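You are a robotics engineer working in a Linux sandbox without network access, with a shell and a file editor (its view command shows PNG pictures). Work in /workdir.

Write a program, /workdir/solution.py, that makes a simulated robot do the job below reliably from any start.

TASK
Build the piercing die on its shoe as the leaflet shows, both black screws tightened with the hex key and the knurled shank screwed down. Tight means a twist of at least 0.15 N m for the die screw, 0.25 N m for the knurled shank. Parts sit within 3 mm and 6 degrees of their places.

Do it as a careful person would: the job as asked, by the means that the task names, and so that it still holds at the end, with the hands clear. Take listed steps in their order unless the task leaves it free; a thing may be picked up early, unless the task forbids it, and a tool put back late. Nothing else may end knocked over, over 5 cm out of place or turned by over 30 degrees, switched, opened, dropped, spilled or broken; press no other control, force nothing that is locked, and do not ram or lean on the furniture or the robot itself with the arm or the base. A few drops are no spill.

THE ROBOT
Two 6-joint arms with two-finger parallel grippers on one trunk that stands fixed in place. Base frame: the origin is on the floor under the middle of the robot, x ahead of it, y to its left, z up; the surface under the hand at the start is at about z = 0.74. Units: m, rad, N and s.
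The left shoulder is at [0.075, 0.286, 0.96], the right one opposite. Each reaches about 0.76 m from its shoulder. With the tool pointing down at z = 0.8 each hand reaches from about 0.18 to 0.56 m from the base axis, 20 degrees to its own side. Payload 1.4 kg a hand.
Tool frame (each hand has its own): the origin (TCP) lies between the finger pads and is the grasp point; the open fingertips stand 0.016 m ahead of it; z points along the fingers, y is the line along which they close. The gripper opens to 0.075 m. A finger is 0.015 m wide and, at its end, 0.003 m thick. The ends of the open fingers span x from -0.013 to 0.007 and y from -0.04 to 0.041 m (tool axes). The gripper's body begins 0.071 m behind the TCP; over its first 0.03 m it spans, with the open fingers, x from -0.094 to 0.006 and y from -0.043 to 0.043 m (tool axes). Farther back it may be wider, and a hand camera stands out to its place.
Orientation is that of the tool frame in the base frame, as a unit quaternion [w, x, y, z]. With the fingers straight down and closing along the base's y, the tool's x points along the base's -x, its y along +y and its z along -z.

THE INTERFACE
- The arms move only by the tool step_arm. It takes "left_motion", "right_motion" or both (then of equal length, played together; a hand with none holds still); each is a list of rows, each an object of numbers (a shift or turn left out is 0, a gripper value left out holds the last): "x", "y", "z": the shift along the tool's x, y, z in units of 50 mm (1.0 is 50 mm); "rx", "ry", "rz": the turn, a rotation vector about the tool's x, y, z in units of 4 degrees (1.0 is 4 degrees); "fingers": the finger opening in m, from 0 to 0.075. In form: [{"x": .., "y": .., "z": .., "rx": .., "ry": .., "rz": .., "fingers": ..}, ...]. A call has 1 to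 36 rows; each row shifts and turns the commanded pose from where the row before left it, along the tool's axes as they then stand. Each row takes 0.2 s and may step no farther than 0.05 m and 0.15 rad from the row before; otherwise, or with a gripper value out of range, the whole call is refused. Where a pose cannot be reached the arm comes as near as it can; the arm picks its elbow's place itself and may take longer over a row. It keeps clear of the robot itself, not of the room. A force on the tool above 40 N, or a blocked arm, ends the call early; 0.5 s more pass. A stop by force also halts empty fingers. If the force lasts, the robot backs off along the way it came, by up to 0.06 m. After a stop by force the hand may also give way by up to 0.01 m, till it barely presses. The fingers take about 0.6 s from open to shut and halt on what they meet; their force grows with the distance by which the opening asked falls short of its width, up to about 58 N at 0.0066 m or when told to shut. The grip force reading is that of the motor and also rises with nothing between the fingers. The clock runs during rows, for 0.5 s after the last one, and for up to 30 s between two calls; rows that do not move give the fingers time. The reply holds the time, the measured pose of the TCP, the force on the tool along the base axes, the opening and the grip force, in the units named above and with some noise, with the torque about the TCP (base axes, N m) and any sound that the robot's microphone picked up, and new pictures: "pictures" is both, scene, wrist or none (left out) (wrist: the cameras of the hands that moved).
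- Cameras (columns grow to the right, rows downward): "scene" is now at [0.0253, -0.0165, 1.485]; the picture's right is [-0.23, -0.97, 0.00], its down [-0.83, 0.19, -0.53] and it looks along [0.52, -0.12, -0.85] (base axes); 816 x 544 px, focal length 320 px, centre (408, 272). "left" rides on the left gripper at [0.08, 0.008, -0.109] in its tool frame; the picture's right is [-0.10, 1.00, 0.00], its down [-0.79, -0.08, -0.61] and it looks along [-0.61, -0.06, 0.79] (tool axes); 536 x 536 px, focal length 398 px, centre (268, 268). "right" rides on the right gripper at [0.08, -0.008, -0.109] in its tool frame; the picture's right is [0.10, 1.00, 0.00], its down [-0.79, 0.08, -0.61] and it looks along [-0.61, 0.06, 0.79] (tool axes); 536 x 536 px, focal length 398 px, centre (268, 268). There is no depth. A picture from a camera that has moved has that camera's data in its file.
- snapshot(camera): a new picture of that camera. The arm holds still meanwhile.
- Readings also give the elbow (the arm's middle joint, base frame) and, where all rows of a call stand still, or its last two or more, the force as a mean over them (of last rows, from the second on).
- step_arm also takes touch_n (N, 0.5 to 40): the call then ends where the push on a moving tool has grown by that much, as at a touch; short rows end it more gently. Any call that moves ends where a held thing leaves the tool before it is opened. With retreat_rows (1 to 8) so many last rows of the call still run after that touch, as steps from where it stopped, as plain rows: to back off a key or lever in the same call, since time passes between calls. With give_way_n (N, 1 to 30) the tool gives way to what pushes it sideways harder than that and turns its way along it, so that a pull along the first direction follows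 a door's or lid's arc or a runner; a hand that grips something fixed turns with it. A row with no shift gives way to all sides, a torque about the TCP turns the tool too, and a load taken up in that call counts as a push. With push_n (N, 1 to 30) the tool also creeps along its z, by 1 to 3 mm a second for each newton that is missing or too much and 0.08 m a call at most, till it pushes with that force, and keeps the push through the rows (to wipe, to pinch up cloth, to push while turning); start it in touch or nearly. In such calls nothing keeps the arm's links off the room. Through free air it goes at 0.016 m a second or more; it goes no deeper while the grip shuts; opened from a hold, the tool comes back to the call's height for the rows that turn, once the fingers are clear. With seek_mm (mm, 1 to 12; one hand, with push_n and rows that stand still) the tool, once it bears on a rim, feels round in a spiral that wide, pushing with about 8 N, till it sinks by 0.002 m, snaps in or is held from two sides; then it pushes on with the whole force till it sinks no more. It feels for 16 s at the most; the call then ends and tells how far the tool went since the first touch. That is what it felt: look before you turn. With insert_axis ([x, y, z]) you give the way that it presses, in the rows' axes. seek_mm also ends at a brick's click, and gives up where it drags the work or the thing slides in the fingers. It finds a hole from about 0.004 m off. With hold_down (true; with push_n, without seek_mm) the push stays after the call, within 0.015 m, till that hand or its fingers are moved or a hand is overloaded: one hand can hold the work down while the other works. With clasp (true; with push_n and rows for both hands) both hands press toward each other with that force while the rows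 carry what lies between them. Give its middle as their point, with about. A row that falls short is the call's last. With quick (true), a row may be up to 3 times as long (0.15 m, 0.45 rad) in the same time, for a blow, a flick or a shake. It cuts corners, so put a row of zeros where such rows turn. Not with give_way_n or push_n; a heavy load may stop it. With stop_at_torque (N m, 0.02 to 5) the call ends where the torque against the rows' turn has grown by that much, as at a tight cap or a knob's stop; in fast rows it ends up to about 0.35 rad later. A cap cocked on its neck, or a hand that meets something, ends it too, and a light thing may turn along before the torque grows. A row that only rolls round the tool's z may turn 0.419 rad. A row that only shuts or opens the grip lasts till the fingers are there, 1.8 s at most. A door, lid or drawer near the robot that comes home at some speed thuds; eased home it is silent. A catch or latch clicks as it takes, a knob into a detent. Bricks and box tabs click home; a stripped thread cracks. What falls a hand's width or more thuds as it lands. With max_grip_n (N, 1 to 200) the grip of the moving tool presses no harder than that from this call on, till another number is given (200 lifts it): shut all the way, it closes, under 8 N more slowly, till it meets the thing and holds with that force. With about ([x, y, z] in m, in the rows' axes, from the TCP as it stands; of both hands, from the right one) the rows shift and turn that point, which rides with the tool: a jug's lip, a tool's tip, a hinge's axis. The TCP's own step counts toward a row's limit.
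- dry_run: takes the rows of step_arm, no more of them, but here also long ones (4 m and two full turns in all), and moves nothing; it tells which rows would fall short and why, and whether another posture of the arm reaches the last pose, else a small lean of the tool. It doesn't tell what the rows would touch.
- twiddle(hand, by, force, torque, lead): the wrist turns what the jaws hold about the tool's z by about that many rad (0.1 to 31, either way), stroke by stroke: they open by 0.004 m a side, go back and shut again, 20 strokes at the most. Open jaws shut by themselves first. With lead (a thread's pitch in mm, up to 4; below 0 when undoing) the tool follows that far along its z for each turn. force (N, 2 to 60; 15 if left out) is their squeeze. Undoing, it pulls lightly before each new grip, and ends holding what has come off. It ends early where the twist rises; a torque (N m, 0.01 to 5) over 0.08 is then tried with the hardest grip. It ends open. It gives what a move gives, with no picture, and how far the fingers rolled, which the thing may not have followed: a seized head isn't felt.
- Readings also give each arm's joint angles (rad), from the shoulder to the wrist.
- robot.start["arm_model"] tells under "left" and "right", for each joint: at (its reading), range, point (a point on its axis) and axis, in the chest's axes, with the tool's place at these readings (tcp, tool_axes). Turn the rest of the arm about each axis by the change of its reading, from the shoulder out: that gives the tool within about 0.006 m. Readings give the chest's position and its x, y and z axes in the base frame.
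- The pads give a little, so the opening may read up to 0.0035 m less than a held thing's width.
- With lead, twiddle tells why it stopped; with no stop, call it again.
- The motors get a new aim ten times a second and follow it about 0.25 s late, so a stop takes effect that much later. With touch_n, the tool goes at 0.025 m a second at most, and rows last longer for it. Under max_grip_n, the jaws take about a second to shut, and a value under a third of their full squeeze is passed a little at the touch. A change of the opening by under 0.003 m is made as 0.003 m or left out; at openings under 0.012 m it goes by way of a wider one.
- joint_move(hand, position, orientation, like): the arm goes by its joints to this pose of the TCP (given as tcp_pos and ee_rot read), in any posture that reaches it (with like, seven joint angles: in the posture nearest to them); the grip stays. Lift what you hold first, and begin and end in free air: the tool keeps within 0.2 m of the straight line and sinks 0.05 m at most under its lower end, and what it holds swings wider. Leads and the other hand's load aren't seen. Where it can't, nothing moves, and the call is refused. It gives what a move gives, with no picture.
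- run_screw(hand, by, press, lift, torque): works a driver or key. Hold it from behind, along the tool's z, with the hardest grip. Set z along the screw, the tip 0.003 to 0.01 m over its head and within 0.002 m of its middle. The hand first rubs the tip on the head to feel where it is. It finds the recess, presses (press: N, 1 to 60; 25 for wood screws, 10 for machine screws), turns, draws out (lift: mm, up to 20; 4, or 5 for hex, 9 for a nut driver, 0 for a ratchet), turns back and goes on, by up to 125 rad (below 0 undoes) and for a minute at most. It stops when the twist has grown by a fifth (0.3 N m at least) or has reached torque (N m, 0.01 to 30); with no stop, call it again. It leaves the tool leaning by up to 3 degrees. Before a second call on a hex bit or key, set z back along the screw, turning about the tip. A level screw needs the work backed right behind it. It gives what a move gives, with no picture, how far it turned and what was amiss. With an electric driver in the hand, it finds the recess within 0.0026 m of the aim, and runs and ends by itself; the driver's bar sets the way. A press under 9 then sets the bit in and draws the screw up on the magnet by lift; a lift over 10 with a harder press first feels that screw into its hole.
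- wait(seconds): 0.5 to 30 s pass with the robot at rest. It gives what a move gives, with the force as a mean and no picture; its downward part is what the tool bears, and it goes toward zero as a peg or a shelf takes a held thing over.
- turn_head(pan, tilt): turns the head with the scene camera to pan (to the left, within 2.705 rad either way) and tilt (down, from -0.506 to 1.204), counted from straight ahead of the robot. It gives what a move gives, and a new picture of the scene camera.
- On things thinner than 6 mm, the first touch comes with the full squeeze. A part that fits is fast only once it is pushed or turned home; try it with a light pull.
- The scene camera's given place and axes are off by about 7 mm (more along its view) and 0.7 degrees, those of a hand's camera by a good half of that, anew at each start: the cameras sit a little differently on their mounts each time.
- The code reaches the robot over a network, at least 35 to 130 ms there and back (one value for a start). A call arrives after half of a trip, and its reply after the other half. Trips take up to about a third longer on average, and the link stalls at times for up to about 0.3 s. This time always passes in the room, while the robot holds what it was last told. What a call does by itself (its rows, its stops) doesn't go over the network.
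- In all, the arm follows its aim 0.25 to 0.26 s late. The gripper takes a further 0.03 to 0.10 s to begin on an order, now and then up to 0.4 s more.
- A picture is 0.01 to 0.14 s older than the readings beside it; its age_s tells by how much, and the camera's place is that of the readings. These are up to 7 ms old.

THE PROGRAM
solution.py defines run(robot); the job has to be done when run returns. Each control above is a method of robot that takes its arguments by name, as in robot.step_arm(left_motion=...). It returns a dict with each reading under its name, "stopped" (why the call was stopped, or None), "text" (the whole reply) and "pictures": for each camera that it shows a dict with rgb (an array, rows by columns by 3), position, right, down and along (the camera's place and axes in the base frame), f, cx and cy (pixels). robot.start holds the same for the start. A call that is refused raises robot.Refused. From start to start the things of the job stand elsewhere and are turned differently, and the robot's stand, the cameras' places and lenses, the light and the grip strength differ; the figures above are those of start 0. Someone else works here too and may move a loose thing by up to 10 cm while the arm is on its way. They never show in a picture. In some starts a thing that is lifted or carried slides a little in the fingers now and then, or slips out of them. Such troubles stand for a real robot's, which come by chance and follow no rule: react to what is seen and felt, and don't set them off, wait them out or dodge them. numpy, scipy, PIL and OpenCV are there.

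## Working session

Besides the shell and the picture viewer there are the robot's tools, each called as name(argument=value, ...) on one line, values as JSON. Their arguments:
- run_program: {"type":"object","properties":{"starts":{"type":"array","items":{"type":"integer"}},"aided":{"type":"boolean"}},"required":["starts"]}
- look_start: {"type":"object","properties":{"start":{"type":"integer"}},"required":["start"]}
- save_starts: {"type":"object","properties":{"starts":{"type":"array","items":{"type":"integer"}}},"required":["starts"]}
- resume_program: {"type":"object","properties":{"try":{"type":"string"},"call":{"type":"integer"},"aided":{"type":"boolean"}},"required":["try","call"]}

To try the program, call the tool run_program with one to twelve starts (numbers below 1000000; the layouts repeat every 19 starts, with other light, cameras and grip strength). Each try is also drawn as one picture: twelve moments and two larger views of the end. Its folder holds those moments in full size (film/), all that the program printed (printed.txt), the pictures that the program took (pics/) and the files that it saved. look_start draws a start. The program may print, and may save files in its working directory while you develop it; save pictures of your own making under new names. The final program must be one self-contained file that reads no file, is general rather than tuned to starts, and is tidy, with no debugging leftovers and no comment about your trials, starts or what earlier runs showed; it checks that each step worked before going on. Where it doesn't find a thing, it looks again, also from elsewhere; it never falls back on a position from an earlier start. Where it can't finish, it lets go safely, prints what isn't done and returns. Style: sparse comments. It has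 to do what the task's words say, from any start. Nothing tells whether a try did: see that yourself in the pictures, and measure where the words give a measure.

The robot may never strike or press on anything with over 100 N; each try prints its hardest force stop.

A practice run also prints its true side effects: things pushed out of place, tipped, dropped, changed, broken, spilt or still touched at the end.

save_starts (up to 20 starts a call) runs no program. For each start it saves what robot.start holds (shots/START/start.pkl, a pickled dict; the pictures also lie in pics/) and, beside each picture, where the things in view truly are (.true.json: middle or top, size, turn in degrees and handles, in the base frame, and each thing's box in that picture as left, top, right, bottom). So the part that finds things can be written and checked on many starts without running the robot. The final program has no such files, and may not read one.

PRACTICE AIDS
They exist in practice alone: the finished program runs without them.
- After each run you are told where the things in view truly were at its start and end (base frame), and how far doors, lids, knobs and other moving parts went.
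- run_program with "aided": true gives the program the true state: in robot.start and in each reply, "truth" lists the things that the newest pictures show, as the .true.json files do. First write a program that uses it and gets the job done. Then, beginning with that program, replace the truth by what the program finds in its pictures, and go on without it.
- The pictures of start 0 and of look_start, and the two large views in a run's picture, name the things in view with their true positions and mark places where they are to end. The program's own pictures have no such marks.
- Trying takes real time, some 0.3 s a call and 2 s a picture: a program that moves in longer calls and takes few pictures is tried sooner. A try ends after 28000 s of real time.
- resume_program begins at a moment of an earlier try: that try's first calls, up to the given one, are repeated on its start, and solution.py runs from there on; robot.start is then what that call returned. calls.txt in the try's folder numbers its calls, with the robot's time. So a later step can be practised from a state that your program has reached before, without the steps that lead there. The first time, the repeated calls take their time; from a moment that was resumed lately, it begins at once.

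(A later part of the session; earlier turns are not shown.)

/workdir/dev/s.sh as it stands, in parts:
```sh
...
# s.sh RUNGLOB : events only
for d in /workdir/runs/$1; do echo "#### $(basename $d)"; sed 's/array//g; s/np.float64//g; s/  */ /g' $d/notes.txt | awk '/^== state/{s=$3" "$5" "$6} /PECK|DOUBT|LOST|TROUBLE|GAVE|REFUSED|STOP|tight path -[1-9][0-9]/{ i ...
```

```bash
cd /workdir; sed 's/array//g; s/np.float64//g; s/  */ /g; s/\[ /[/g; s/(the readings are from after the stop); the commanded pose is now the measured one//' runs/054_start12/notes.txt | cut -c1-230 | head -50; ls runs/054_start12/pics | tail
```

```text
stroke right 168 5.05 (1.5, 0, 11) tilt 16.0
1876 q [44.2 23.5 113.3 -17. -52.9 -32. ] cmd [44.2 23.5 113.4 -17.3 -53. -32. ] lag [-0.09 0.18 -0.66] F [0.7 0.5 -0.2] [0.03 -0.03 0. ] 34.2
1877 q [47.4 -1.1 111.2 13.5 -54.3 -33.5] cmd [47.3 -0.9 110.6 14.2 -54.3 -33.3] lag [-0.71 0.15 -1.79] F [0. -1. -2.2] [0.06 -0.03 -0.02] 58.2
1878 q [44.9 7.3 99.6 26.5 -42. -12.5] cmd [44.8 7.4 99.8 26.5 -41.9 -12. ] lag [0.31 0.65 2. ] F [0.3 0.9 1. ] [0.03 -0.02 -0.07] 58.2
1879 q [42.3 16.9 88.1 38. -28.8 10.3] cmd [42.1 17.1 87.9 38.7 -28.5 10.5] lag [0.7 1.87 2.23] F [-0.3 -0.1 0.4] [0.01 -0.04 -0.02] 58.2
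1880 q [38.6 27.8 74.2 51.5 -13.7 35. ] cmd [38.5 27.9 74.3 51.7 -13.6 35.1] lag [0.74 0.6 1.84] F [-2. -1.5 -1.4] [0.03 -0.03 -0.07] 58.2
1881 q [33.7 40.6 56.9 66.7 2.2 62.1] cmd [33.7 40.9 56.6 67.1 2.5 62.2] lag [0.84 -0.47 1.23] F [-6.9 -3.7 -1.9] [0.02 -0.02 -0.04] 58.2
1882 q [30.1 51.7 40.4 79.2 12. 79. ] cmd [30.1 51.6 40.6 79.3 12.3 79.3] lag [1.17 -0.57 -0.03] F [-5.7 -3.3 -2.1] [-0.03 -0.07 -0.03] 58.2
1883 q [27.8 57.7 23.8 73.9 15. 79.4] cmd [28. 60.9 25.8 88. 17.7 89.2] lag [55.32 19.16 52. ] F [-27. -15.3 11.9] [0.65 -1.27 0.12] 60.2
 STOP right stopped in row 3 (right hand): the force on the tool passed its limit at 48 N  [] [-27. -15.3 11.9] 60.2
1884 q [27.8 59.9 27.1 72.7 16.1 84.2] cmd [27.8 57.7 23.8 73.9 15. 79.4] lag [-1.9 2. -36.7] F [3. 0.6 -2.5] [-0.02 0.02 -0.01] 58.2
1885 q [27.8 55.4 39.1 69.5 16.5 88.7] cmd [27.8 52.5 37.6 69.6 16.1 84.2] lag [-2.48 -0.84 -34.06] F [7.5 3.1 1. ] [-0.04 0.05 -0.06] 58.2
[('illar', ([508., -2., 60.]), -130.0, 0), ('illar', ([508., -118., 60.]), 178.0, 0), ('plate', ([508., -60., 84.]), 89.0, 0), ('shank', ([508., -60., 124.]), 158.0, 0)]
1886 q [27.7 56.1 38.8 70.5 17.2 93.9] cmd [27.8 53.3 36.8 73.9 16.6 88.7] lag [8.08 5.23 -31.96] F [3.2 2.3 -2.1] [0.05 -0.07 -0.09] 58.0
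1887 q [27.6 53.1 41.8 80. 17.2 94.5] cmd [27.9 51.2 39.1 85.3 17.7 89.3] lag [16.21 4.32 -26.25] F [-8.3 -3.7 -3.1] [0.25 -0.41 0.02] 58.2
1888 q [27.6 60.5 29.2 73.9 15.5 84.7] cmd [28. 60.9 25.8 88. 17.7 89.2] lag [45.32 13.06 -3.7 ] F [-20.7 -9.5 2.8] [0.46 -1.13 0.06] 72.0
 STOP right stopped in row 2 (right hand): the force on the tool passed its limit at 48 N  [] [-20.7 -9.5 2.8] 72.0
1889 q [27.6 61.7 30.8 74.6 14.7 79.8] cmd [27.6 60.5 29.2 73.9 15.5 84.7] lag [-10.6 -7.7 -20.8] F [-29.9 -14.3 -6.9] [1.12 -2.22 0.42] 63.0
1890 q [27.7 55.2 42.1 72.4 14.5 79.1] cmd [27.7 54.5 41. 71.6 14.7 79.8] lag [-7.79 -3.99 -11.96] F [-6.7 -3. -1. ] [0. -0.05 -0.03] 63.4
[('illar', ([509., -1., 60.]), -124.0, 1), ('illar', ([509., -118., 60.]), 176.0, 1), ('plate', ([509., -59., 84.]), 90.0, 0), ('shank', ([509., -59., 124.]), 149.0, 0)]
1891 q [27.6 59.8 27.4 74.7 14.5 76.5] cmd [27.7 58.9 27.7 83.7 14.8 80. ] lag [31.73 14.97 0.68] F [-30.1 -13.9 0.7] [1.34 -2.55 0.31] 60.2
1892 q [28. 57.8 32.9 77.4 16.8 87. ] cmd [27.9 55.7 33.9 85.9 17.7 89.2] lag [32.6 15.04 -8.73] F [-17.8 -9.1 -6.9] [0.93 -1.72 0.1 ] 59.2
1893 q [27.5 73.7 13.8 82.9 19.7 62.9] cmd [28. 60.9 25.8 88. 17.7 89.2] lag [17.52 16.56 -56.2 ] F [-5.6 -10. 23.2] [0.27 -0.56 0.06] 61.8
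 STOP right stopped in row 1 (right hand): the force on the tool passed its limit at 119 N  [] [-5.6 -10. 23.2] 61.8
1894 q [27.6 71.4 17.5 81.1 19.8 63.3] cmd [27.5 73.7 13.8 82.9 19.7 62.9] lag [-0.7 0.8 3.5] F [-1.9 -0.9 -3. ] [0.02 0.1 -0.04] 61.6
1895 q [27.5 69.6 17.6 86.1 19.9 63.9] cmd [27.5 59.9 36.9 73.3 19.8 63.3] lag [-2.76 -1.26 -0.54] F [-1.6 -0.4 -4.1] [-0.02 0.05 0.02] 61.6
 STOP right stopped in row 2 (right hand): the arm was blocked; the commanded pose is now the measured one [] [-1.6 -0.4 -4.1] 61.6
1896 q [27.5 69.2 18.6 85.6 19.9 63.9] cmd [27.5 69.6 17.6 86.1 19.9 63.9] lag [-0.1 -0.1 -0.1] F [-2.7 -0.9 -3.4] [-0.01 0.07 0.02] 61.6
1960_scene.json
1960_scene.png
1961_right.json
1961_right.png
1967_scene.json
1967_scene.png
1968_right.json
1968_right.png
1975_scene.json
1975_scene.png
```

```bash
cd /workdir && wc -l src/*.py && cat src/m1_arm.py src/m5_body.py
```

```text
   123 src/m0_geom.py
   152 src/m1_arm.py
    69 src/m2_view.py
   215 src/m3_things.py
   177 src/m4_edges.py
    97 src/m4b_calib.py
    75 src/m4c_scene.py
   241 src/m4d_parts.py
   235 src/m5_body.py
   192 src/m6_survey.py
   258 src/m7_plan.py
   368 src/m8_hands.py
   171 src/m8b_screw.py
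   179 src/m9_build.py
    10 src/m9_main.py
  2562 total


# ---------------------------------------------------------------- arms

WRIST = np.array([44, 0, 166.3])
UPPER, FORE, CRANK = 264.0, np.hypot(245, 60), np.arctan2(245, 60)
JOINT_AXES = (2, 1, 1, 1, 0, 2)
LINK_MASS = np.array([0, 1.0, 0.8, 0.4, 0, 0.9])
# Slices of a finger along the tool's z: (z, lowest x, thickness). Its straight edge is at x = 7.
FINGER = np.array([(16, -3, 3), (0, -19, 6.5), (-20, -38, 14), (-35, -56, 24), (-45, -76, 33), (-60, -94, 36)])
# An arm's errors: joint zeros, sag of joints 2 to 5, backlash of joint 1, shoulder pose, camera pose.
ZERO, SAG, LASH, MOUNT, CAMERA = slice(0, 6), slice(6, 10), 10, slice(11, 17), slice(17, 23)
ERROR_MEAN = np.r_[np.zeros(6), rad([0.05, 0.22, 0.4, 1.5]), rad(0.06), 0, 0, 2, 0, rad(-0.55), np.zeros(7)]
ERROR_SPREAD = np.r_[rad([1.8] * 6), rad([0.1, 0.15, 0.4, 0.8]), rad(0.03),
                     5, 5, 5, rad([0.4, 0.4, 0.01]), 5, 5, 5, rad([0.6] * 3)]


class Arm:
    """Kinematics of one arm, with a model of how its true pose differs from its readings."""

    def __init__(self, name, start):
        self.name = name
        self.side = 1 if name == 'left' else -1
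        self.base = np.array([60, 300.0 * self.side, 220])
        swing = sorted((2.583 * self.side, -3.019 * self.side))
        self.low = np.array([swing[0], -1.536, 0.45, -1.536, -1.536, -2.059])
        self.high = np.array([swing[1], 2.059, 2.95, 1.536, 1.536, 2.059])
        self.error = ERROR_MEAN.copy()
        self.slack, self.astray = 0.0, np.zeros(3)
        self.q = self.wood = None
        self.read(start)
        self.command = self.reading
        self.opening = self.width
        self.mount = inverse(self.reading) @ camera_frame(start['pictures'][name])

    def read(self, reply):
        w, x, y, z = reply[self.name + '_ee_rot']
        self.reading = frame(Rotation.from_quat([x, y, z, w]).as_matrix(),
                             1000 * np.array(reply[self.name + '_tcp_pos']) - BENCH)
        self.force = np.array(reply[self.name + '_contact_force'])
        self.torque = np.array(reply[self.name + '_ft_torque'])
        self.width = 1000 * reply[self.name + '_gripper_width']
        q = self.solve(self.reading)
        if self.q is not None:
            self.slack = np.clip(self.slack - (q[0] - self.q[0]) / ERROR_MEAN[LASH], -1, 1)
        self.q = q

    def chain(self, q):
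        """Frames of the six joints and of the tool."""
        frames = [shift(*self.base) @ rot_z(q[0])]
        for step in (shift(20) @ rot_y(q[1]), shift(z=UPPER) @ rot_y(q[2] - np.pi / 2),
                     shift(245, 0, 60) @ rot_y(q[3] - np.pi / 2), shift(z=-74) @ rot_x(q[4]),
                     rot_z(q[5]), DOWN @ shift(*WRIST)):
            frames.append(frames[-1] @ step)
        return np.array(frames)

    def solve(self, T, straightest=0.0):
        """Joint angles for one pose or many; the arm is stretched toward those that are too far."""
        x, y, z = np.moveaxis(T[..., :3, 3] - T[..., :3, :3] @ WRIST - self.base, -1, 0)
        swing = np.arctan2(y, x)
        R = np.moveaxis(T[..., :3, :3] * (-1, 1, -1), (-2, -1), (0, 1))
        out, across = np.cos(swing) * R[0] + np.sin(swing) * R[1], np.cos(swing) * R[1] - np.sin(swing) * R[0]
        pitch = np.arctan2(out[2], R[2, 2])
        r, z = np.hypot(x, y) - 20 + 74 * np.sin(pitch), z + 74 * np.cos(pitch)
        bend = np.arccos(np.clip((r * r + z * z - UPPER ** 2 - FORE ** 2) / (2 * UPPER * FORE), -1, np.cos(straightest)))
        shoulder = np.arctan2(r, z) - np.arctan2(FORE * np.sin(bend), UPPER + FORE * np.cos(bend))
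        elbow = bend - CRANK + np.pi / 2
        return np.stack([swing, shoulder, elbow, pitch - shoulder - elbow + np.pi,
                         np.arcsin(np.clip(-across[2], -1, 1)), np.arctan2(across[0], across[1])], -1)

    def load(self, q):
        """Gravity's torque on each joint in N m."""
        F = self.chain(q)
        p = F[:, :3, 3]
        centres = np.array([p[0], (p[1] + p[2]) / 2, (p[2] + p[3]) / 2, p[4], p[4], p[5] - 46 * F[5, :3, 2]])
        mass = np.cumsum(LINK_MASS[::-1])[::-1]
        lever = np.cumsum((centres * LINK_MASS[:, None])[::-1], 0)[::-1] - mass[:, None] * p[:6]
        axes = F[range(6), :3, JOINT_AXES]
        return 0.0098 * (lever[:, 0] * axes[:, 1] - lever[:, 1] * axes[:, 0])

    def deflection(self, load, slack):
        d = self.error[ZERO].copy()
        d[1:5] += self.error[SAG] * load[1:5]
        d[0] += self.error[LASH] * slack
        return d

    def stand(self):
        return shift(*self.base + self.astray) @ twist(self.error[MOUNT]) @ shift(*-self.base)

    def true_chain(self, q, slack):
        return self.stand() @ self.chain(q + self.deflection(self.load(q), slack))

    @property
    def pose(self):
        return self.true_chain(self.q, self.slack)[6]

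    @property
    def eye(self):
        """The camera's pose in the tool frame."""
        return self.mount @ twist(self.error[CAMERA])

    def joints_for(self, T):
        """The joint readings at which the tool is truly at T, or as near as they allow."""
        q = self.solve(inverse(self.stand()) @ T, self.low[2] + self.error[2] + CRANK - np.pi / 2)
        return np.clip(q - self.deflection(self.load(q - self.deflection(self.load(q), 0)), 0), self.low, self.high)

    def nearest(self, T):
        return T if self.margin(T) >= 0 else self.true_chain(self.joints_for(T), 0)[6]

    def margin(self, T):
        """How far the joints stay from their limits at one pose or many: in rad, or in dm of reach."""
        q = self.solve(inverse(self.stand()) @ T) - self.error[ZERO]
        room = np.minimum(q - self.low, self.high - q)
        return np.minimum(room.min(-1), room[..., 2] * (0.27 + 0.64 * abs(room[..., 2])))

    def camera_jacobian(self, q, slack):
        """The camera's pose, and its motion in its own frame for a change of each error."""
        F = self.true_chain(q, slack)
        camera = F[6] @ self.eye
        back = inverse(camera)
        joints = np.array([adjoint(back @ F[i])[:, 3 + JOINT_AXES[i]] for i in range(6)]).T
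        return camera, np.c_[joints, joints[:, 1:5] * self.load(q)[1:5], joints[:, 0] * slack,
                             adjoint(back @ shift(*self.base)), np.eye(6)]

    def skeleton(self, T):
        """Spheres (x, y, z, radius) that cover the arm at a tool pose."""
        F = self.chain(self.solve(T))
        knots = np.vstack([F[1:3, :3, 3], apply(F[2], (60, 0, 60)), F[3:5, :3, 3],
                           apply(F[6], [(88, 0, -114), (-44, 0, -70), (-5, 0, 0)])])
        columns = (*knots.T, (76, 82, 72, 68, 62, 20, 58, 38))
        return np.transpose([np.interp(np.arange(0, 7.1, 0.2), range(8), column) for column in columns])

    def around(self, swing, radius, z, tilt=0.0, roll=0.0):
        """Tool pose in cylinder coordinates about the shoulder; angles in degrees."""
        return (flat(*self.base[:2], rad(swing)) @ shift(radius, 0, z) @ rot_y(-rad(tilt))
                @ rot_z(rad(roll)) @ DOWN)

    def arc(self, A, B):
        """Poses from A to B that swing about the shoulder and turn each wrist joint evenly."""
        ends = []
        for T in (A, B):
            q = self.solve(T)
            local = apply(rot_z(-q[0]), T[:3, 3] - self.base)
            ends.append(np.r_[local, q[0], q[1] + q[2] + q[3] - np.pi, q[4], q[5]])
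        change = ends[1] - ends[0]
        count = int(max(norm(change[:3]) + 500 * abs(change[3]), 300 * abs(change[3:]).sum()) / 25) + 1
        path = []
        for t in np.arange(1, count + 1) / count:
            x, y, z, swing, pitch, lean, roll = ends[0] + t * change
            path.append(shift(*self.base) @ rot_z(swing) @ shift(x, y, z) @ rot_y(pitch) @ rot_x(lean)
                        @ rot_z(roll) @ DOWN)
        return path


# ---------------------------------------------------------------- motion

TRUNK = Obstacles([Thing('trunk', np.eye(4))])


def hand_cloud(side):
    """Spheres (x, y, z, radius) that cover one finger, and the rest of the hand."""
    finger = []
    for z in (16, 12, 8, 4, 0, -5, -10, -16, -23, -30, -38, -46, -55):
        low, thick = (np.interp(-z, -FINGER[:, 0], FINGER[:, i]) for i in (1, 2))
        for t in np.linspace(0, 1, 4 if z > -12 else 6):
            finger += [(7 + t * (low - 7), y, z, 0) for y in (0, thick * (1 - 0.4 * t))]
    hand = [(x, y, -70, 14) for x in np.linspace(-81, -6, 5) for y in np.linspace(-33, 33, 5)]
    hand += [(-44, 0, z, 33) for z in range(-105, -200, -22)] + [(-44, 0, z, 44) for z in (-175, -225)]
    hand += [(x, 8 * side, -114, 9) for x in range(0, 80, 15)] + [(88, 8 * side, -114, 17)]
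    finger, hand = np.array(finger), np.array(hand, float)
    for spheres in (finger, hand):
        spheres[:, 3] += 0.025 * norm(spheres[:, :3] - (0, 0, 10), axis=1)
    return finger, hand


def apart(a, b):
    """The gap between two sets of spheres."""
    return (norm(a[:, None, :3] - b[:, :3], axis=2) - a[:, None, 3] - b[:, 3]).min()


def line(A, B, step=12.0):
    change = untwist(inverse(A) @ B)
    count = int(max(norm(change[:3]), 150 * norm(change[3:])) / step) + 1
    return [A @ twist(change * i / count) for i in range(1, count + 1)]


class Body:
    """Moves the arms to true poses, clear of the known things, and takes pictures."""

    def __init__(self, robot):
        self.robot = robot
        self.arms = [Arm(name, robot.start) for name in ('left', 'right')]
        self.clouds = {arm: hand_cloud(arm.side) for arm in self.arms}
        self.things = [Thing('trunk', np.eye(4))]
        self.headroom = 150.0
        self.random = np.random.default_rng(0)
        self.holder, self.held, self.grip, self.clamp, self.doubt = None, None, np.eye(4), 0.0, 1.0
        self.calls = 0  #dbg

    def tr(self, *names): return [(t['name'][-5:], np.array(t['centre']) * 1e3 - BENCH, t['yaw'], t['tilt']) for t in getattr(self, 'truth', []) if any(n in t['name'] for n in names)]  #dbg
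    def near(self, t): return min([(np.array(x['centre']) * 1e3 - BENCH - t.middle, x['yaw'], x['tilt']) for x in getattr(self, 'truth', []) if KIND.get(x['name']) == t.kind], key=lambda x: norm(x[0]), default='')  #dbg
    def others(self, *things):
        return [t for t in self.things if t not in things and t is not self.held]

    def partner(self, arm):
        return self.arms[arm is self.arms[0]]

    def cloud(self, arm, *openings):
        finger, hand = self.clouds[arm]
        fingers = np.vstack([finger + (0, opening / 2, 0, 0) for opening in openings])
        return np.vstack([fingers, fingers * (1, -1, 1, 1), hand])

    def gap(self, cloud, T, obstacles, horizon=30.0):
        points = apply(T, cloud[:, :3])
        free = np.minimum(obstacles.distance(points, horizon + 50), points[:, 2] - self.headroom)
        return min((free - cloud[:, 3]).min(), horizon)

    def berth(self, arm, cloud, T):
        """How far a hand may still go toward the trunk, be it truly or by the readings."""
        def gap(pose):
            return (TRUNK.distance(apply(pose, cloud[:, :3]), 99) - cloud[:, 3]).min()

        true = gap(T) - 7
        return true if true > 33 else min(true, gap(arm.chain(arm.joints_for(T))[6]))

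    def raised(self, arm, T, z, inward=0):
        """The pose lifted to z, and drawn toward the shoulder or pushed out as far as the reach asks."""
        outward = unit((T[:3, 3] - arm.base) * (1, 1, 0))
        for radial in (0, -10, 10, -20, 20, -35, 35, -50, 50, -75, 75, -100, 100, -140, 140):
            pose = shift(*outward * (radial - inward) + UP * max(z - T[2, 3], 0)) @ T
            if arm.margin(pose) > 0:
                return pose
        return T

    def travel(self, arm, goal, fingers=None):
        arm.astray = np.zeros(3)
        for _ in range(3):
            path = self.path(arm, arm.pose, goal, fingers or arm.width)
            if not path:
                raise Trouble(f'the {arm.name} hand has no clear path')
            if not self.follow(arm, *path, fingers=fingers):
                return self.anchor(arm)
            self.slide(arm, self.raised(arm, arm.pose, arm.pose[2, 3] + 15, 15))
        raise Trouble(f'the {arm.name} arm is blocked')

    def anchor(self, arm):
        """Names the commanded pose outright where the sum of the rows has strayed from it."""
        lag = untwist(inverse(arm.command) @ arm.reading)
        if norm(lag[:3]) > 2.5 or norm(lag[3:]) > 0.017:
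            x, y, z, w = Rotation.from_matrix(arm.command[:3, :3]).as_quat().tolist()
            try:
                self.take(self.robot.joint_move(hand=arm.name, position=((arm.command[:3, 3] + BENCH) / 1000).tolist(),
                                                orientation=[w, x, y, z], like=list(self.reply[arm.name + '_joint angles'])))
                if norm(lag[:3]) > 5 or norm((arm.command - arm.reading)[:3, 3]) > 4: note('  lag', arm.name, lag[:3], untwist(inverse(arm.command) @ arm.reading)[:3], self.reply['stopped'])  #dbg
            except self.robot.Refused:
                note('  REFUSED', arm.name, lag[:3], sys.exc_info()[1])  #dbg
                if norm(lag[:3]) > 8:
                    arm.command = arm.reading

    def path(self, arm, start, goal, opening, detours=200):
        """The lowest clear path between two poses and the speeds along it, or None."""
        cloud, other = self.cloud(arm, opening), self.partner(arm)
        if arm is self.holder:
            cloud = np.vstack([cloud, np.insert(apply(self.grip, self.held.shape.skin), 3, 0, 1)])
        load = [Thing(self.held.kind, other.pose @ self.grip)] if self.holder is other else []
        obstacles, neighbour = Obstacles(self.others() + load), other.skeleton(other.pose)

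        def room(T):
            return min(self.gap(cloud, T, obstacles, 45), self.berth(arm, cloud, T), apart(arm.skeleton(T), neighbour) / 2)

        def better(best, a, b):
            score, path, gaps = 0, [], []
            for T in map(arm.nearest, line(start, a) + arm.arc(a, b) + line(b, goal)):
                path.append(T)
                gaps.append(room(T))
                wanted = min(18, *(gap - 1 + 0.3 * norm(T[:2, 3] - p[:2]) for p, gap in ends))
                score = min(score, (gaps[-1] - wanted) / 4 + min(gaps[-1], 3) - min(wanted, 3))
                if score < best[0]:
                    return best
            return score, path, gaps, [a, b]

        ends, best = [(T[:3, 3], room(T)) for T in (start, goal)], (-np.inf,)
        for inward, z in product((0, 80, 160), (0, 60, 90, 120, 150, 180, 220, 260, 310)):
            if best[0] < 0 and not 0 < z < min(start[2, 3], goal[2, 3]):
                best = better(best, *(self.raised(arm, T, z, inward) for T in (start, goal)))
        for i in range(detours):
            if best[0] < -1.5:
                vias, step = best[3][:], self.random.normal(0, (50, 50, 50, 0.15, 0.15, 0.15)) * self.random.uniform(0.3, 2)
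                vias[i % 2] = arm.nearest(shift(*step[:3]) @ vias[i % 2] @ twist(step * (0, 0, 0, 1, 1, 1)))
                best = better(best, *vias)
        score, path, gaps, _ = best
        if score < -1.5 and detours: note('  tight path', score, arm.name, start[:3, 3], goal[:3, 3], min(gaps))  #dbg
        if min(gaps) > min(0, ends[0][1], gaps[-1]) - 3 and gaps[-1] > -3:
            return path, np.clip(np.array(gaps) * 1.1, 12, 45)

    def take(self, reply):
        for arm in self.arms:
            arm.read(reply)
        self.reply = reply
        self.calls += 1  #dbg
        if reply.get('truth'): self.truth = reply['truth']  #dbg
        return reply

    def send(self, arm, commands, fingers=None, **options):
        """Plays commanded poses, one a row. Returns whether it was stopped."""
        for first in range(0, len(commands), 36):
            rows = []
            for T in commands[first:first + 36]:
                step = untwist(inverse(arm.command) @ T) / np.r_[[50] * 3, [rad(4)] * 3]
                rows.append(dict(zip(('x', 'y', 'z', 'rx', 'ry', 'rz'), step.tolist())))
                arm.command = T
            if fingers is not None:
                arm.opening = float(np.clip(fingers, 0, 75))
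                rows[0]['fingers'] = arm.opening / 1000
            reply = self.take(self.robot.step_arm(**{arm.name + '_motion': rows}, **options))
            stopped = bool(reply['stopped']) or any('out of reach' in key for key in reply)
            if stopped:
                note('  STOP', arm.name, reply['stopped'], [(k, reply[k]) for k in reply if 'reach' in k], arm.force, arm.width)  #dbg
                arm.command = arm.reading
                self.take(self.robot.wait(seconds=0.5))
            if arm is self.holder and arm.width < self.clamp - 3:
                self.held.pose = arm.pose @ self.grip
                lost, self.holder, self.held = self.held, None, None
                raise Lost(lost, 'slipped out of the fingers')
            if stopped:
                return True
        return False

    def follow(self, arm, path, speed=45.0, **options):
        """Goes through true poses at speed mm a row."""
        corners = [arm.command] + [arm.chain(arm.joints_for(T))[6] for T in path]
        steps = [untwist(inverse(A) @ B) for A, B in zip(corners, corners[1:])]
        rows = np.cumsum(np.r_[0, np.array([max(norm(s[:3]), 330 * norm(s[3:]), 1e-6) for s in steps]) / speed])
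        count = int(rows[-1]) + 1
        commands = []
        for at in np.interp(np.arange(1, count + 1) / count * rows[-1], rows, range(len(corners))):
            i = min(int(at), len(steps) - 1)
            commands.append(corners[i] @ twist(steps[i] * (at - i)))
        return self.send(arm, commands, **options)

    def slide(self, arm, goal, speed=12.0, **options):
        return self.follow(arm, line(arm.pose, goal)[1:-1] + [goal], speed, **options)

    def stay(self, arm, rows=1, **options):
        return self.send(arm, [arm.command] * rows, **options)

    def look(self, arm):
        """A picture, taken once the arm has come to rest."""
        for _ in range(6):
            before = arm.q
            self.stay(arm)
            if abs(arm.q - before).max() < 0.004:
                break
        if _ > 1: note('  settle', _, arm.force, arm.torque)  #dbg
        reply = self.robot.snapshot(camera=arm.name)
        self.calls += 1; gather(self, reply)  #dbg
        view = View(reply['pictures'][arm.name], arm)
        view.carries = self.held if arm is self.holder else None
        return view

    def park(self, arm):
        self.travel(arm, arm.around(75 * arm.side, 270, 260))

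    def use(self, arm):
        """Gets the other arm out of the way."""
        other = self.partner(arm)
        if other is not self.holder and other.q[0] * other.side < rad(70):
            self.park(other)

    def approach(self, arm, goal):
        """Takes an empty hand to a pose if there is a clear path."""
        try:
            self.travel(arm, goal, fingers=75)
        except Trouble:
            return False
        return True

    def visit(self, arm, goal):
        self.use(arm)
        return self.approach(arm, goal)

    def aim(self, arm, point, distance, turn, tilt, lean=0.0, row=130):
        """Tool pose from which the camera sees the point above the fingertips; angles in degrees."""
        heading = np.arctan2(*(point - arm.base)[1::-1])
        T = pointing(heading + rad(turn), rad(tilt)) @ rot_x(rad(lean))
        target = apply(T @ arm.eye, distance * unit(np.array([0, row - 268, 398.0])))
        return shift(*point - target) @ T
```

```bash
cd /workdir && cat src/m8b_screw.py
```

```text
# ---------------------------------------------------------------- turning screws

PITCH, SCREW_TRAVEL = 1.25, 4.5
KEY_PINCH = (-7, 0, -1)


def turned_by(pose, degrees):
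    """An upright part's pose after a clockwise turn."""
    return pose @ rot_z(-rad(degrees))


class Stroke:
    """The longest of some clockwise turns that a hand can make with its hold on an upright part."""

    def __init__(self, body, thing, pose, arm, hold, opening, lengths):
        self.arm, self.hold, self.length, self.cost = arm, hold, 0, np.inf
        tools = np.array([turned_by(pose, a) @ hold.pose for a in range(0, 360, 6)])
        ease = np.minimum(arm.margin(tools), arm.margin(shift(z=20) @ tools))
        cloud, obstacles = body.cloud(arm, opening, hold.width), Obstacles(body.others(thing))
        for i in np.nonzero(ease > 0.05)[0]:
            ease[i] = min(ease[i], body.gap(cloud, tools[i], obstacles) / 40)
        for length in lengths:
            worst = np.min([np.roll(ease, -k) for k in range(length // 6 + 1)], 0)
            if worst.max() > 0.05:
                self.length, self.start = length, turned_by(pose, 6 * worst.argmax())
                self.cost = 0.12 / min(worst.max(), 0.6) + 600 / length
                break


class Screwer(Handler):
    """Tightens the screws with the key, and the shank by hand."""

    def wind(self, arm, tool, axis, length, torque):
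        """Turns a tool pose clockwise about an upright axis. Returns whether the twist reached a torque."""
        path = [about(axis, -rad(a)) @ tool for a in range(6, length + 1, 6)]
        log = []  #dbg
        if self.follow(arm, path, 29, stop_at_torque=0.4):
            for angle in np.arange(wrap(-yaw_of(arm.pose @ inverse(tool)) - 1) + 1.09, rad(length + 3), 0.07):
                stopped = self.follow(arm, [about(axis, -angle) @ tool], 29)
                log.append(round(float(arm.torque[2]), 2))  #dbg
                if stopped or arm.torque[2] > torque:
                    break
        tight = arm.torque[2] > torque
        note('   wound', np.degrees(-yaw_of(arm.pose @ inverse(tool))), 'Tz', arm.torque[2], log[:12], 'F', arm.force, 'off', apply(arm.pose @ inverse(tool), axis) - axis)  #dbg
        self.follow(arm, [about(axis, rad(3 + 3 * tight)) @ arm.pose])
        return tight

    def swing_back(self, arm, tool, axis):
        angle = wrap(yaw_of(tool @ inverse(arm.pose)) - 2) + 2
        self.follow(arm, [about(axis, a) @ tool for a in np.linspace(-angle, 0, 16)])
        self.anchor(arm)

    def key_plan(self, screws):
        """The stance at the stand, and a stroke for each screw."""
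        best, obstacles = (np.inf,), Obstacles(self.others(self.key))
        for arm, tilt in product(self.arms, range(-16, 73, 8)):
            hold = Hold(shift(z=108) @ pointing(0, rad(tilt)) @ shift(*np.negative(KEY_PINCH)), KEY_PINCH, 18, 0)
            stances = []
            for end, skew in product((0, 180), (0, -6, 6, -12, 12, -17, 17, -22, 22)):
                seat = Seat(turned_by(self.home.pose, end + skew), [self.stand], 25)
                tool = seat.pose @ hold.pose
                margin = min(arm.margin(tool), arm.margin(shift(z=35) @ tool))
                if margin > 0.02 and self.gap(self.cloud(arm, 75), tool, obstacles) > 5:
                    cost = 0.12 / min(margin, 0.6) + (skew / 15) ** 2 + (tilt / 30) ** 2
                    stances.append(Stance(seat, arm, hold, tool, 35, 0, 40 + abs(skew), cost))
            if stances:
                stance = min(stances, key=lambda s: s.cost)
                strokes = [Stroke(self, self.key, shift(*s.pose[:2, 3], 48), arm, hold, 18, (126, 66)) for s in screws]
                best = min(best, (stance.cost + sum(s.cost for s in strokes), stance, strokes), key=lambda way: way[0])
        if not np.isfinite(best[0]):
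            raise Trouble('the key is out of reach')
        note('key plan', best[0], best[1].arm.name, 'tilt', np.degrees(np.arccos(-best[1].hold.pose[2, 2])), best[1].opening - 40, [s.length for s in best[2]])  #dbg
        return best[1:]

    def way_back(self, stance):
        """A stance at the stand with more room for the arm, from which the key is turned to the given one."""
        arm, axis = stance.arm, stance.seat.entry
        cloud, obstacles = self.cloud(arm, 30), Obstacles(self.others(self.key))

        def ease(angle):
            tools = [about(axis, a) @ stance.tool for a in np.linspace(0, angle, 5)]
            return min(0.3, arm.margin(shift(z=35) @ tools[-1]), *(self.gap(cloud, T, obstacles) / 25 for T in tools))

        angle = max(rad([0, -10, 10, -20, 20, -30, 30, -40, 40]), key=ease)
        note('  way back', np.degrees(angle), ease(0), ease(angle))  #dbg
        back = Stance(stance.seat, arm, stance.hold, about(axis, angle) @ stance.tool, 35, 0, stance.opening, 0)
        back.turn, back.astray = -angle, stance.astray
        return back

    def steady_error(self, stroke, head, vantages, seat):
        """The share of the hand's error that does not turn with the key, from its tip as seen at both ends of a stroke."""
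        arm, tool, seen = stroke.arm, stroke.arm.pose, []
        self.watch_key(stroke.hold, vantages, seat)
        self.follow(arm, [about(head, a) @ tool for a in np.linspace(0, -rad(stroke.length), 16)])
        for _ in range(2):
            self.track(self.observe(arm, vantages, seat))
            seen.append((arm.pose[:3, :3], (self.key.pose - arm.pose)[:3, 3] + arm.astray))
            self.swing_back(arm, tool, head)
        (A, a), (B, b) = seen
        turn = B @ A.T
        return np.r_[np.linalg.solve((np.eye(3) - turn)[:2, :2], (b - turn @ a)[:2]), arm.astray[2]].clip(-4, 4)

    def watch_key(self, hold, vantages, seat):
        """Follows the key in the fingers, and gives up the hold once it has slipped far."""
        share = self.track(self.observe(self.holder, vantages, seat))
        slip = untwist(shift(*np.negative(hold.pinch)) @ self.grip @ hold.pose @ shift(*hold.pinch))
        note('  held', slip[:3], np.degrees(norm(slip[3:])), self.near(self.key))  #dbg
        if share < 0.4 or norm(slip[:3]) > 10 or norm(slip[3:]) > rad(12):
            raise Trouble('the key has slipped in the fingers')

    def tighten(self, screw, stroke):
        """Sets the key into a screw and turns it, stroke by stroke, till it meets the torque twice running."""
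        arm, upright = stroke.arm, frame(stroke.start[:3, :3], 0)
        seat = Seat(screw.pose, [t for t in self.things if t.firm and t.kind in ('block', 'button')], 50)
        head = apply(screw.seat.pose, UP * screw.shape.height)
        self.use(arm)
        self.travel(arm, shift(*head + 14 * UP) @ upright @ inverse(self.grip))
        swept = [turned_by(stroke.start, a) @ stroke.hold.pose for a in np.linspace(0, stroke.length, 7)]
        vantages = self.vantages(arm, head + np.outer((1, 15, 50), UP), swept)
        steady, tight = self.steady_error(stroke, head, vantages, seat), False
        note('  steady', steady)  #dbg
        for _ in range(3600 // stroke.length):
            self.watch_key(stroke.hold, vantages, seat)
            arm.astray = steady
            grip = inverse(arm.pose) @ self.key.pose
            tip, sunk = grip[:3, 3], (screw.seat.pose - screw.pose)[2, 3]
            note('  head', head, sunk, self.near(screw))  #dbg
            goal = shift(*head) @ upright @ inverse(grip)
            tool = shift(z=-5.5 - sunk) @ self.descend(arm, goal, tip, np.outer((7, 4.5, 2.5), UP) - UP * sunk / 2, 0.8)
            self.follow(arm, [tool], 3)
            note('   in', apply(arm.pose, tip) - apply(goal, tip), arm.force)  #dbg
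            tool = shift(z=max(arm.force[2] - 8, 0) / 2) @ tool
            was_tight, tight = tight, self.wind(arm, tool, apply(tool, tip), stroke.length, 0.45)
            self.slide(arm, shift(z=17 + sunk) @ arm.pose, 7)
            screw.pose = shift(z=-min(sunk + stroke.length / 400, SCREW_TRAVEL)) @ screw.seat.pose
            if tight and was_tight:
                return
            self.swing_back(arm, shift(z=17 + sunk) @ tool, head)
        raise Trouble('a screw does not get tight')

    def screw_down(self, shank, seat):
        """Turns the standing shank by its knurled rim till it is tight in its seat."""
        strokes = [Stroke(self, shank, shift(z=3) @ seat.pose, arm, hold, 58, range(168, 40, -18))
                   for arm, hold in product(self.arms, holds('shank'))
                   if hold.width == 44 and hold.pinch[2] in (8, 11) and hold.pose[2, 2] < -0.3]
        stroke = min(strokes, key=lambda s: s.cost + s.hold.cost + 3 * s.hold.pose[2, 2])
        if not stroke.length:
            raise Trouble('the shank is out of reach')
        arm, axis, tool = stroke.arm, seat.entry, shift(z=-3) @ stroke.start @ stroke.hold.pose
        note('stroke', arm.name, stroke.length, stroke.cost, stroke.hold.pinch, 'tilt', np.degrees(np.arccos(-stroke.hold.pose[2, 2])))  #dbg
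        self.use(arm)
        self.travel(arm, shift(z=55) @ tool, 58)
        height, tight = shank.pose[2, 3] - seat.pose[2, 3], False
        for count in range(2400 // stroke.length):
            goal = shift(z=max(height - count * PITCH * stroke.length / 360, 0.5)) @ tool
            self.slide(arm, goal)
            self.stay(arm, 1, fingers=0)
            note('  grip', arm.width, apply(arm.pose @ inverse(goal), axis) - axis, self.near(shank))  #dbg
            gripped = arm.width > 40
            tight = gripped and self.wind(arm, shift(z=-2) @ goal, axis, stroke.length, 0.55)
            self.stay(arm, 1, fingers=58)
            if tight or not gripped:
                break
            self.swing_back(arm, goal, axis)
        self.slide(arm, shift(z=55) @ arm.pose)
        shank.pose, shank.seat = seat.pose, seat
        self.inspect(shank, self.observe(arm, self.vantages(arm, seat.entry + np.outer((6, 14), UP), [arm.pose]), seat))
        if not tight:
            raise Trouble('the shank does not get tight')
```

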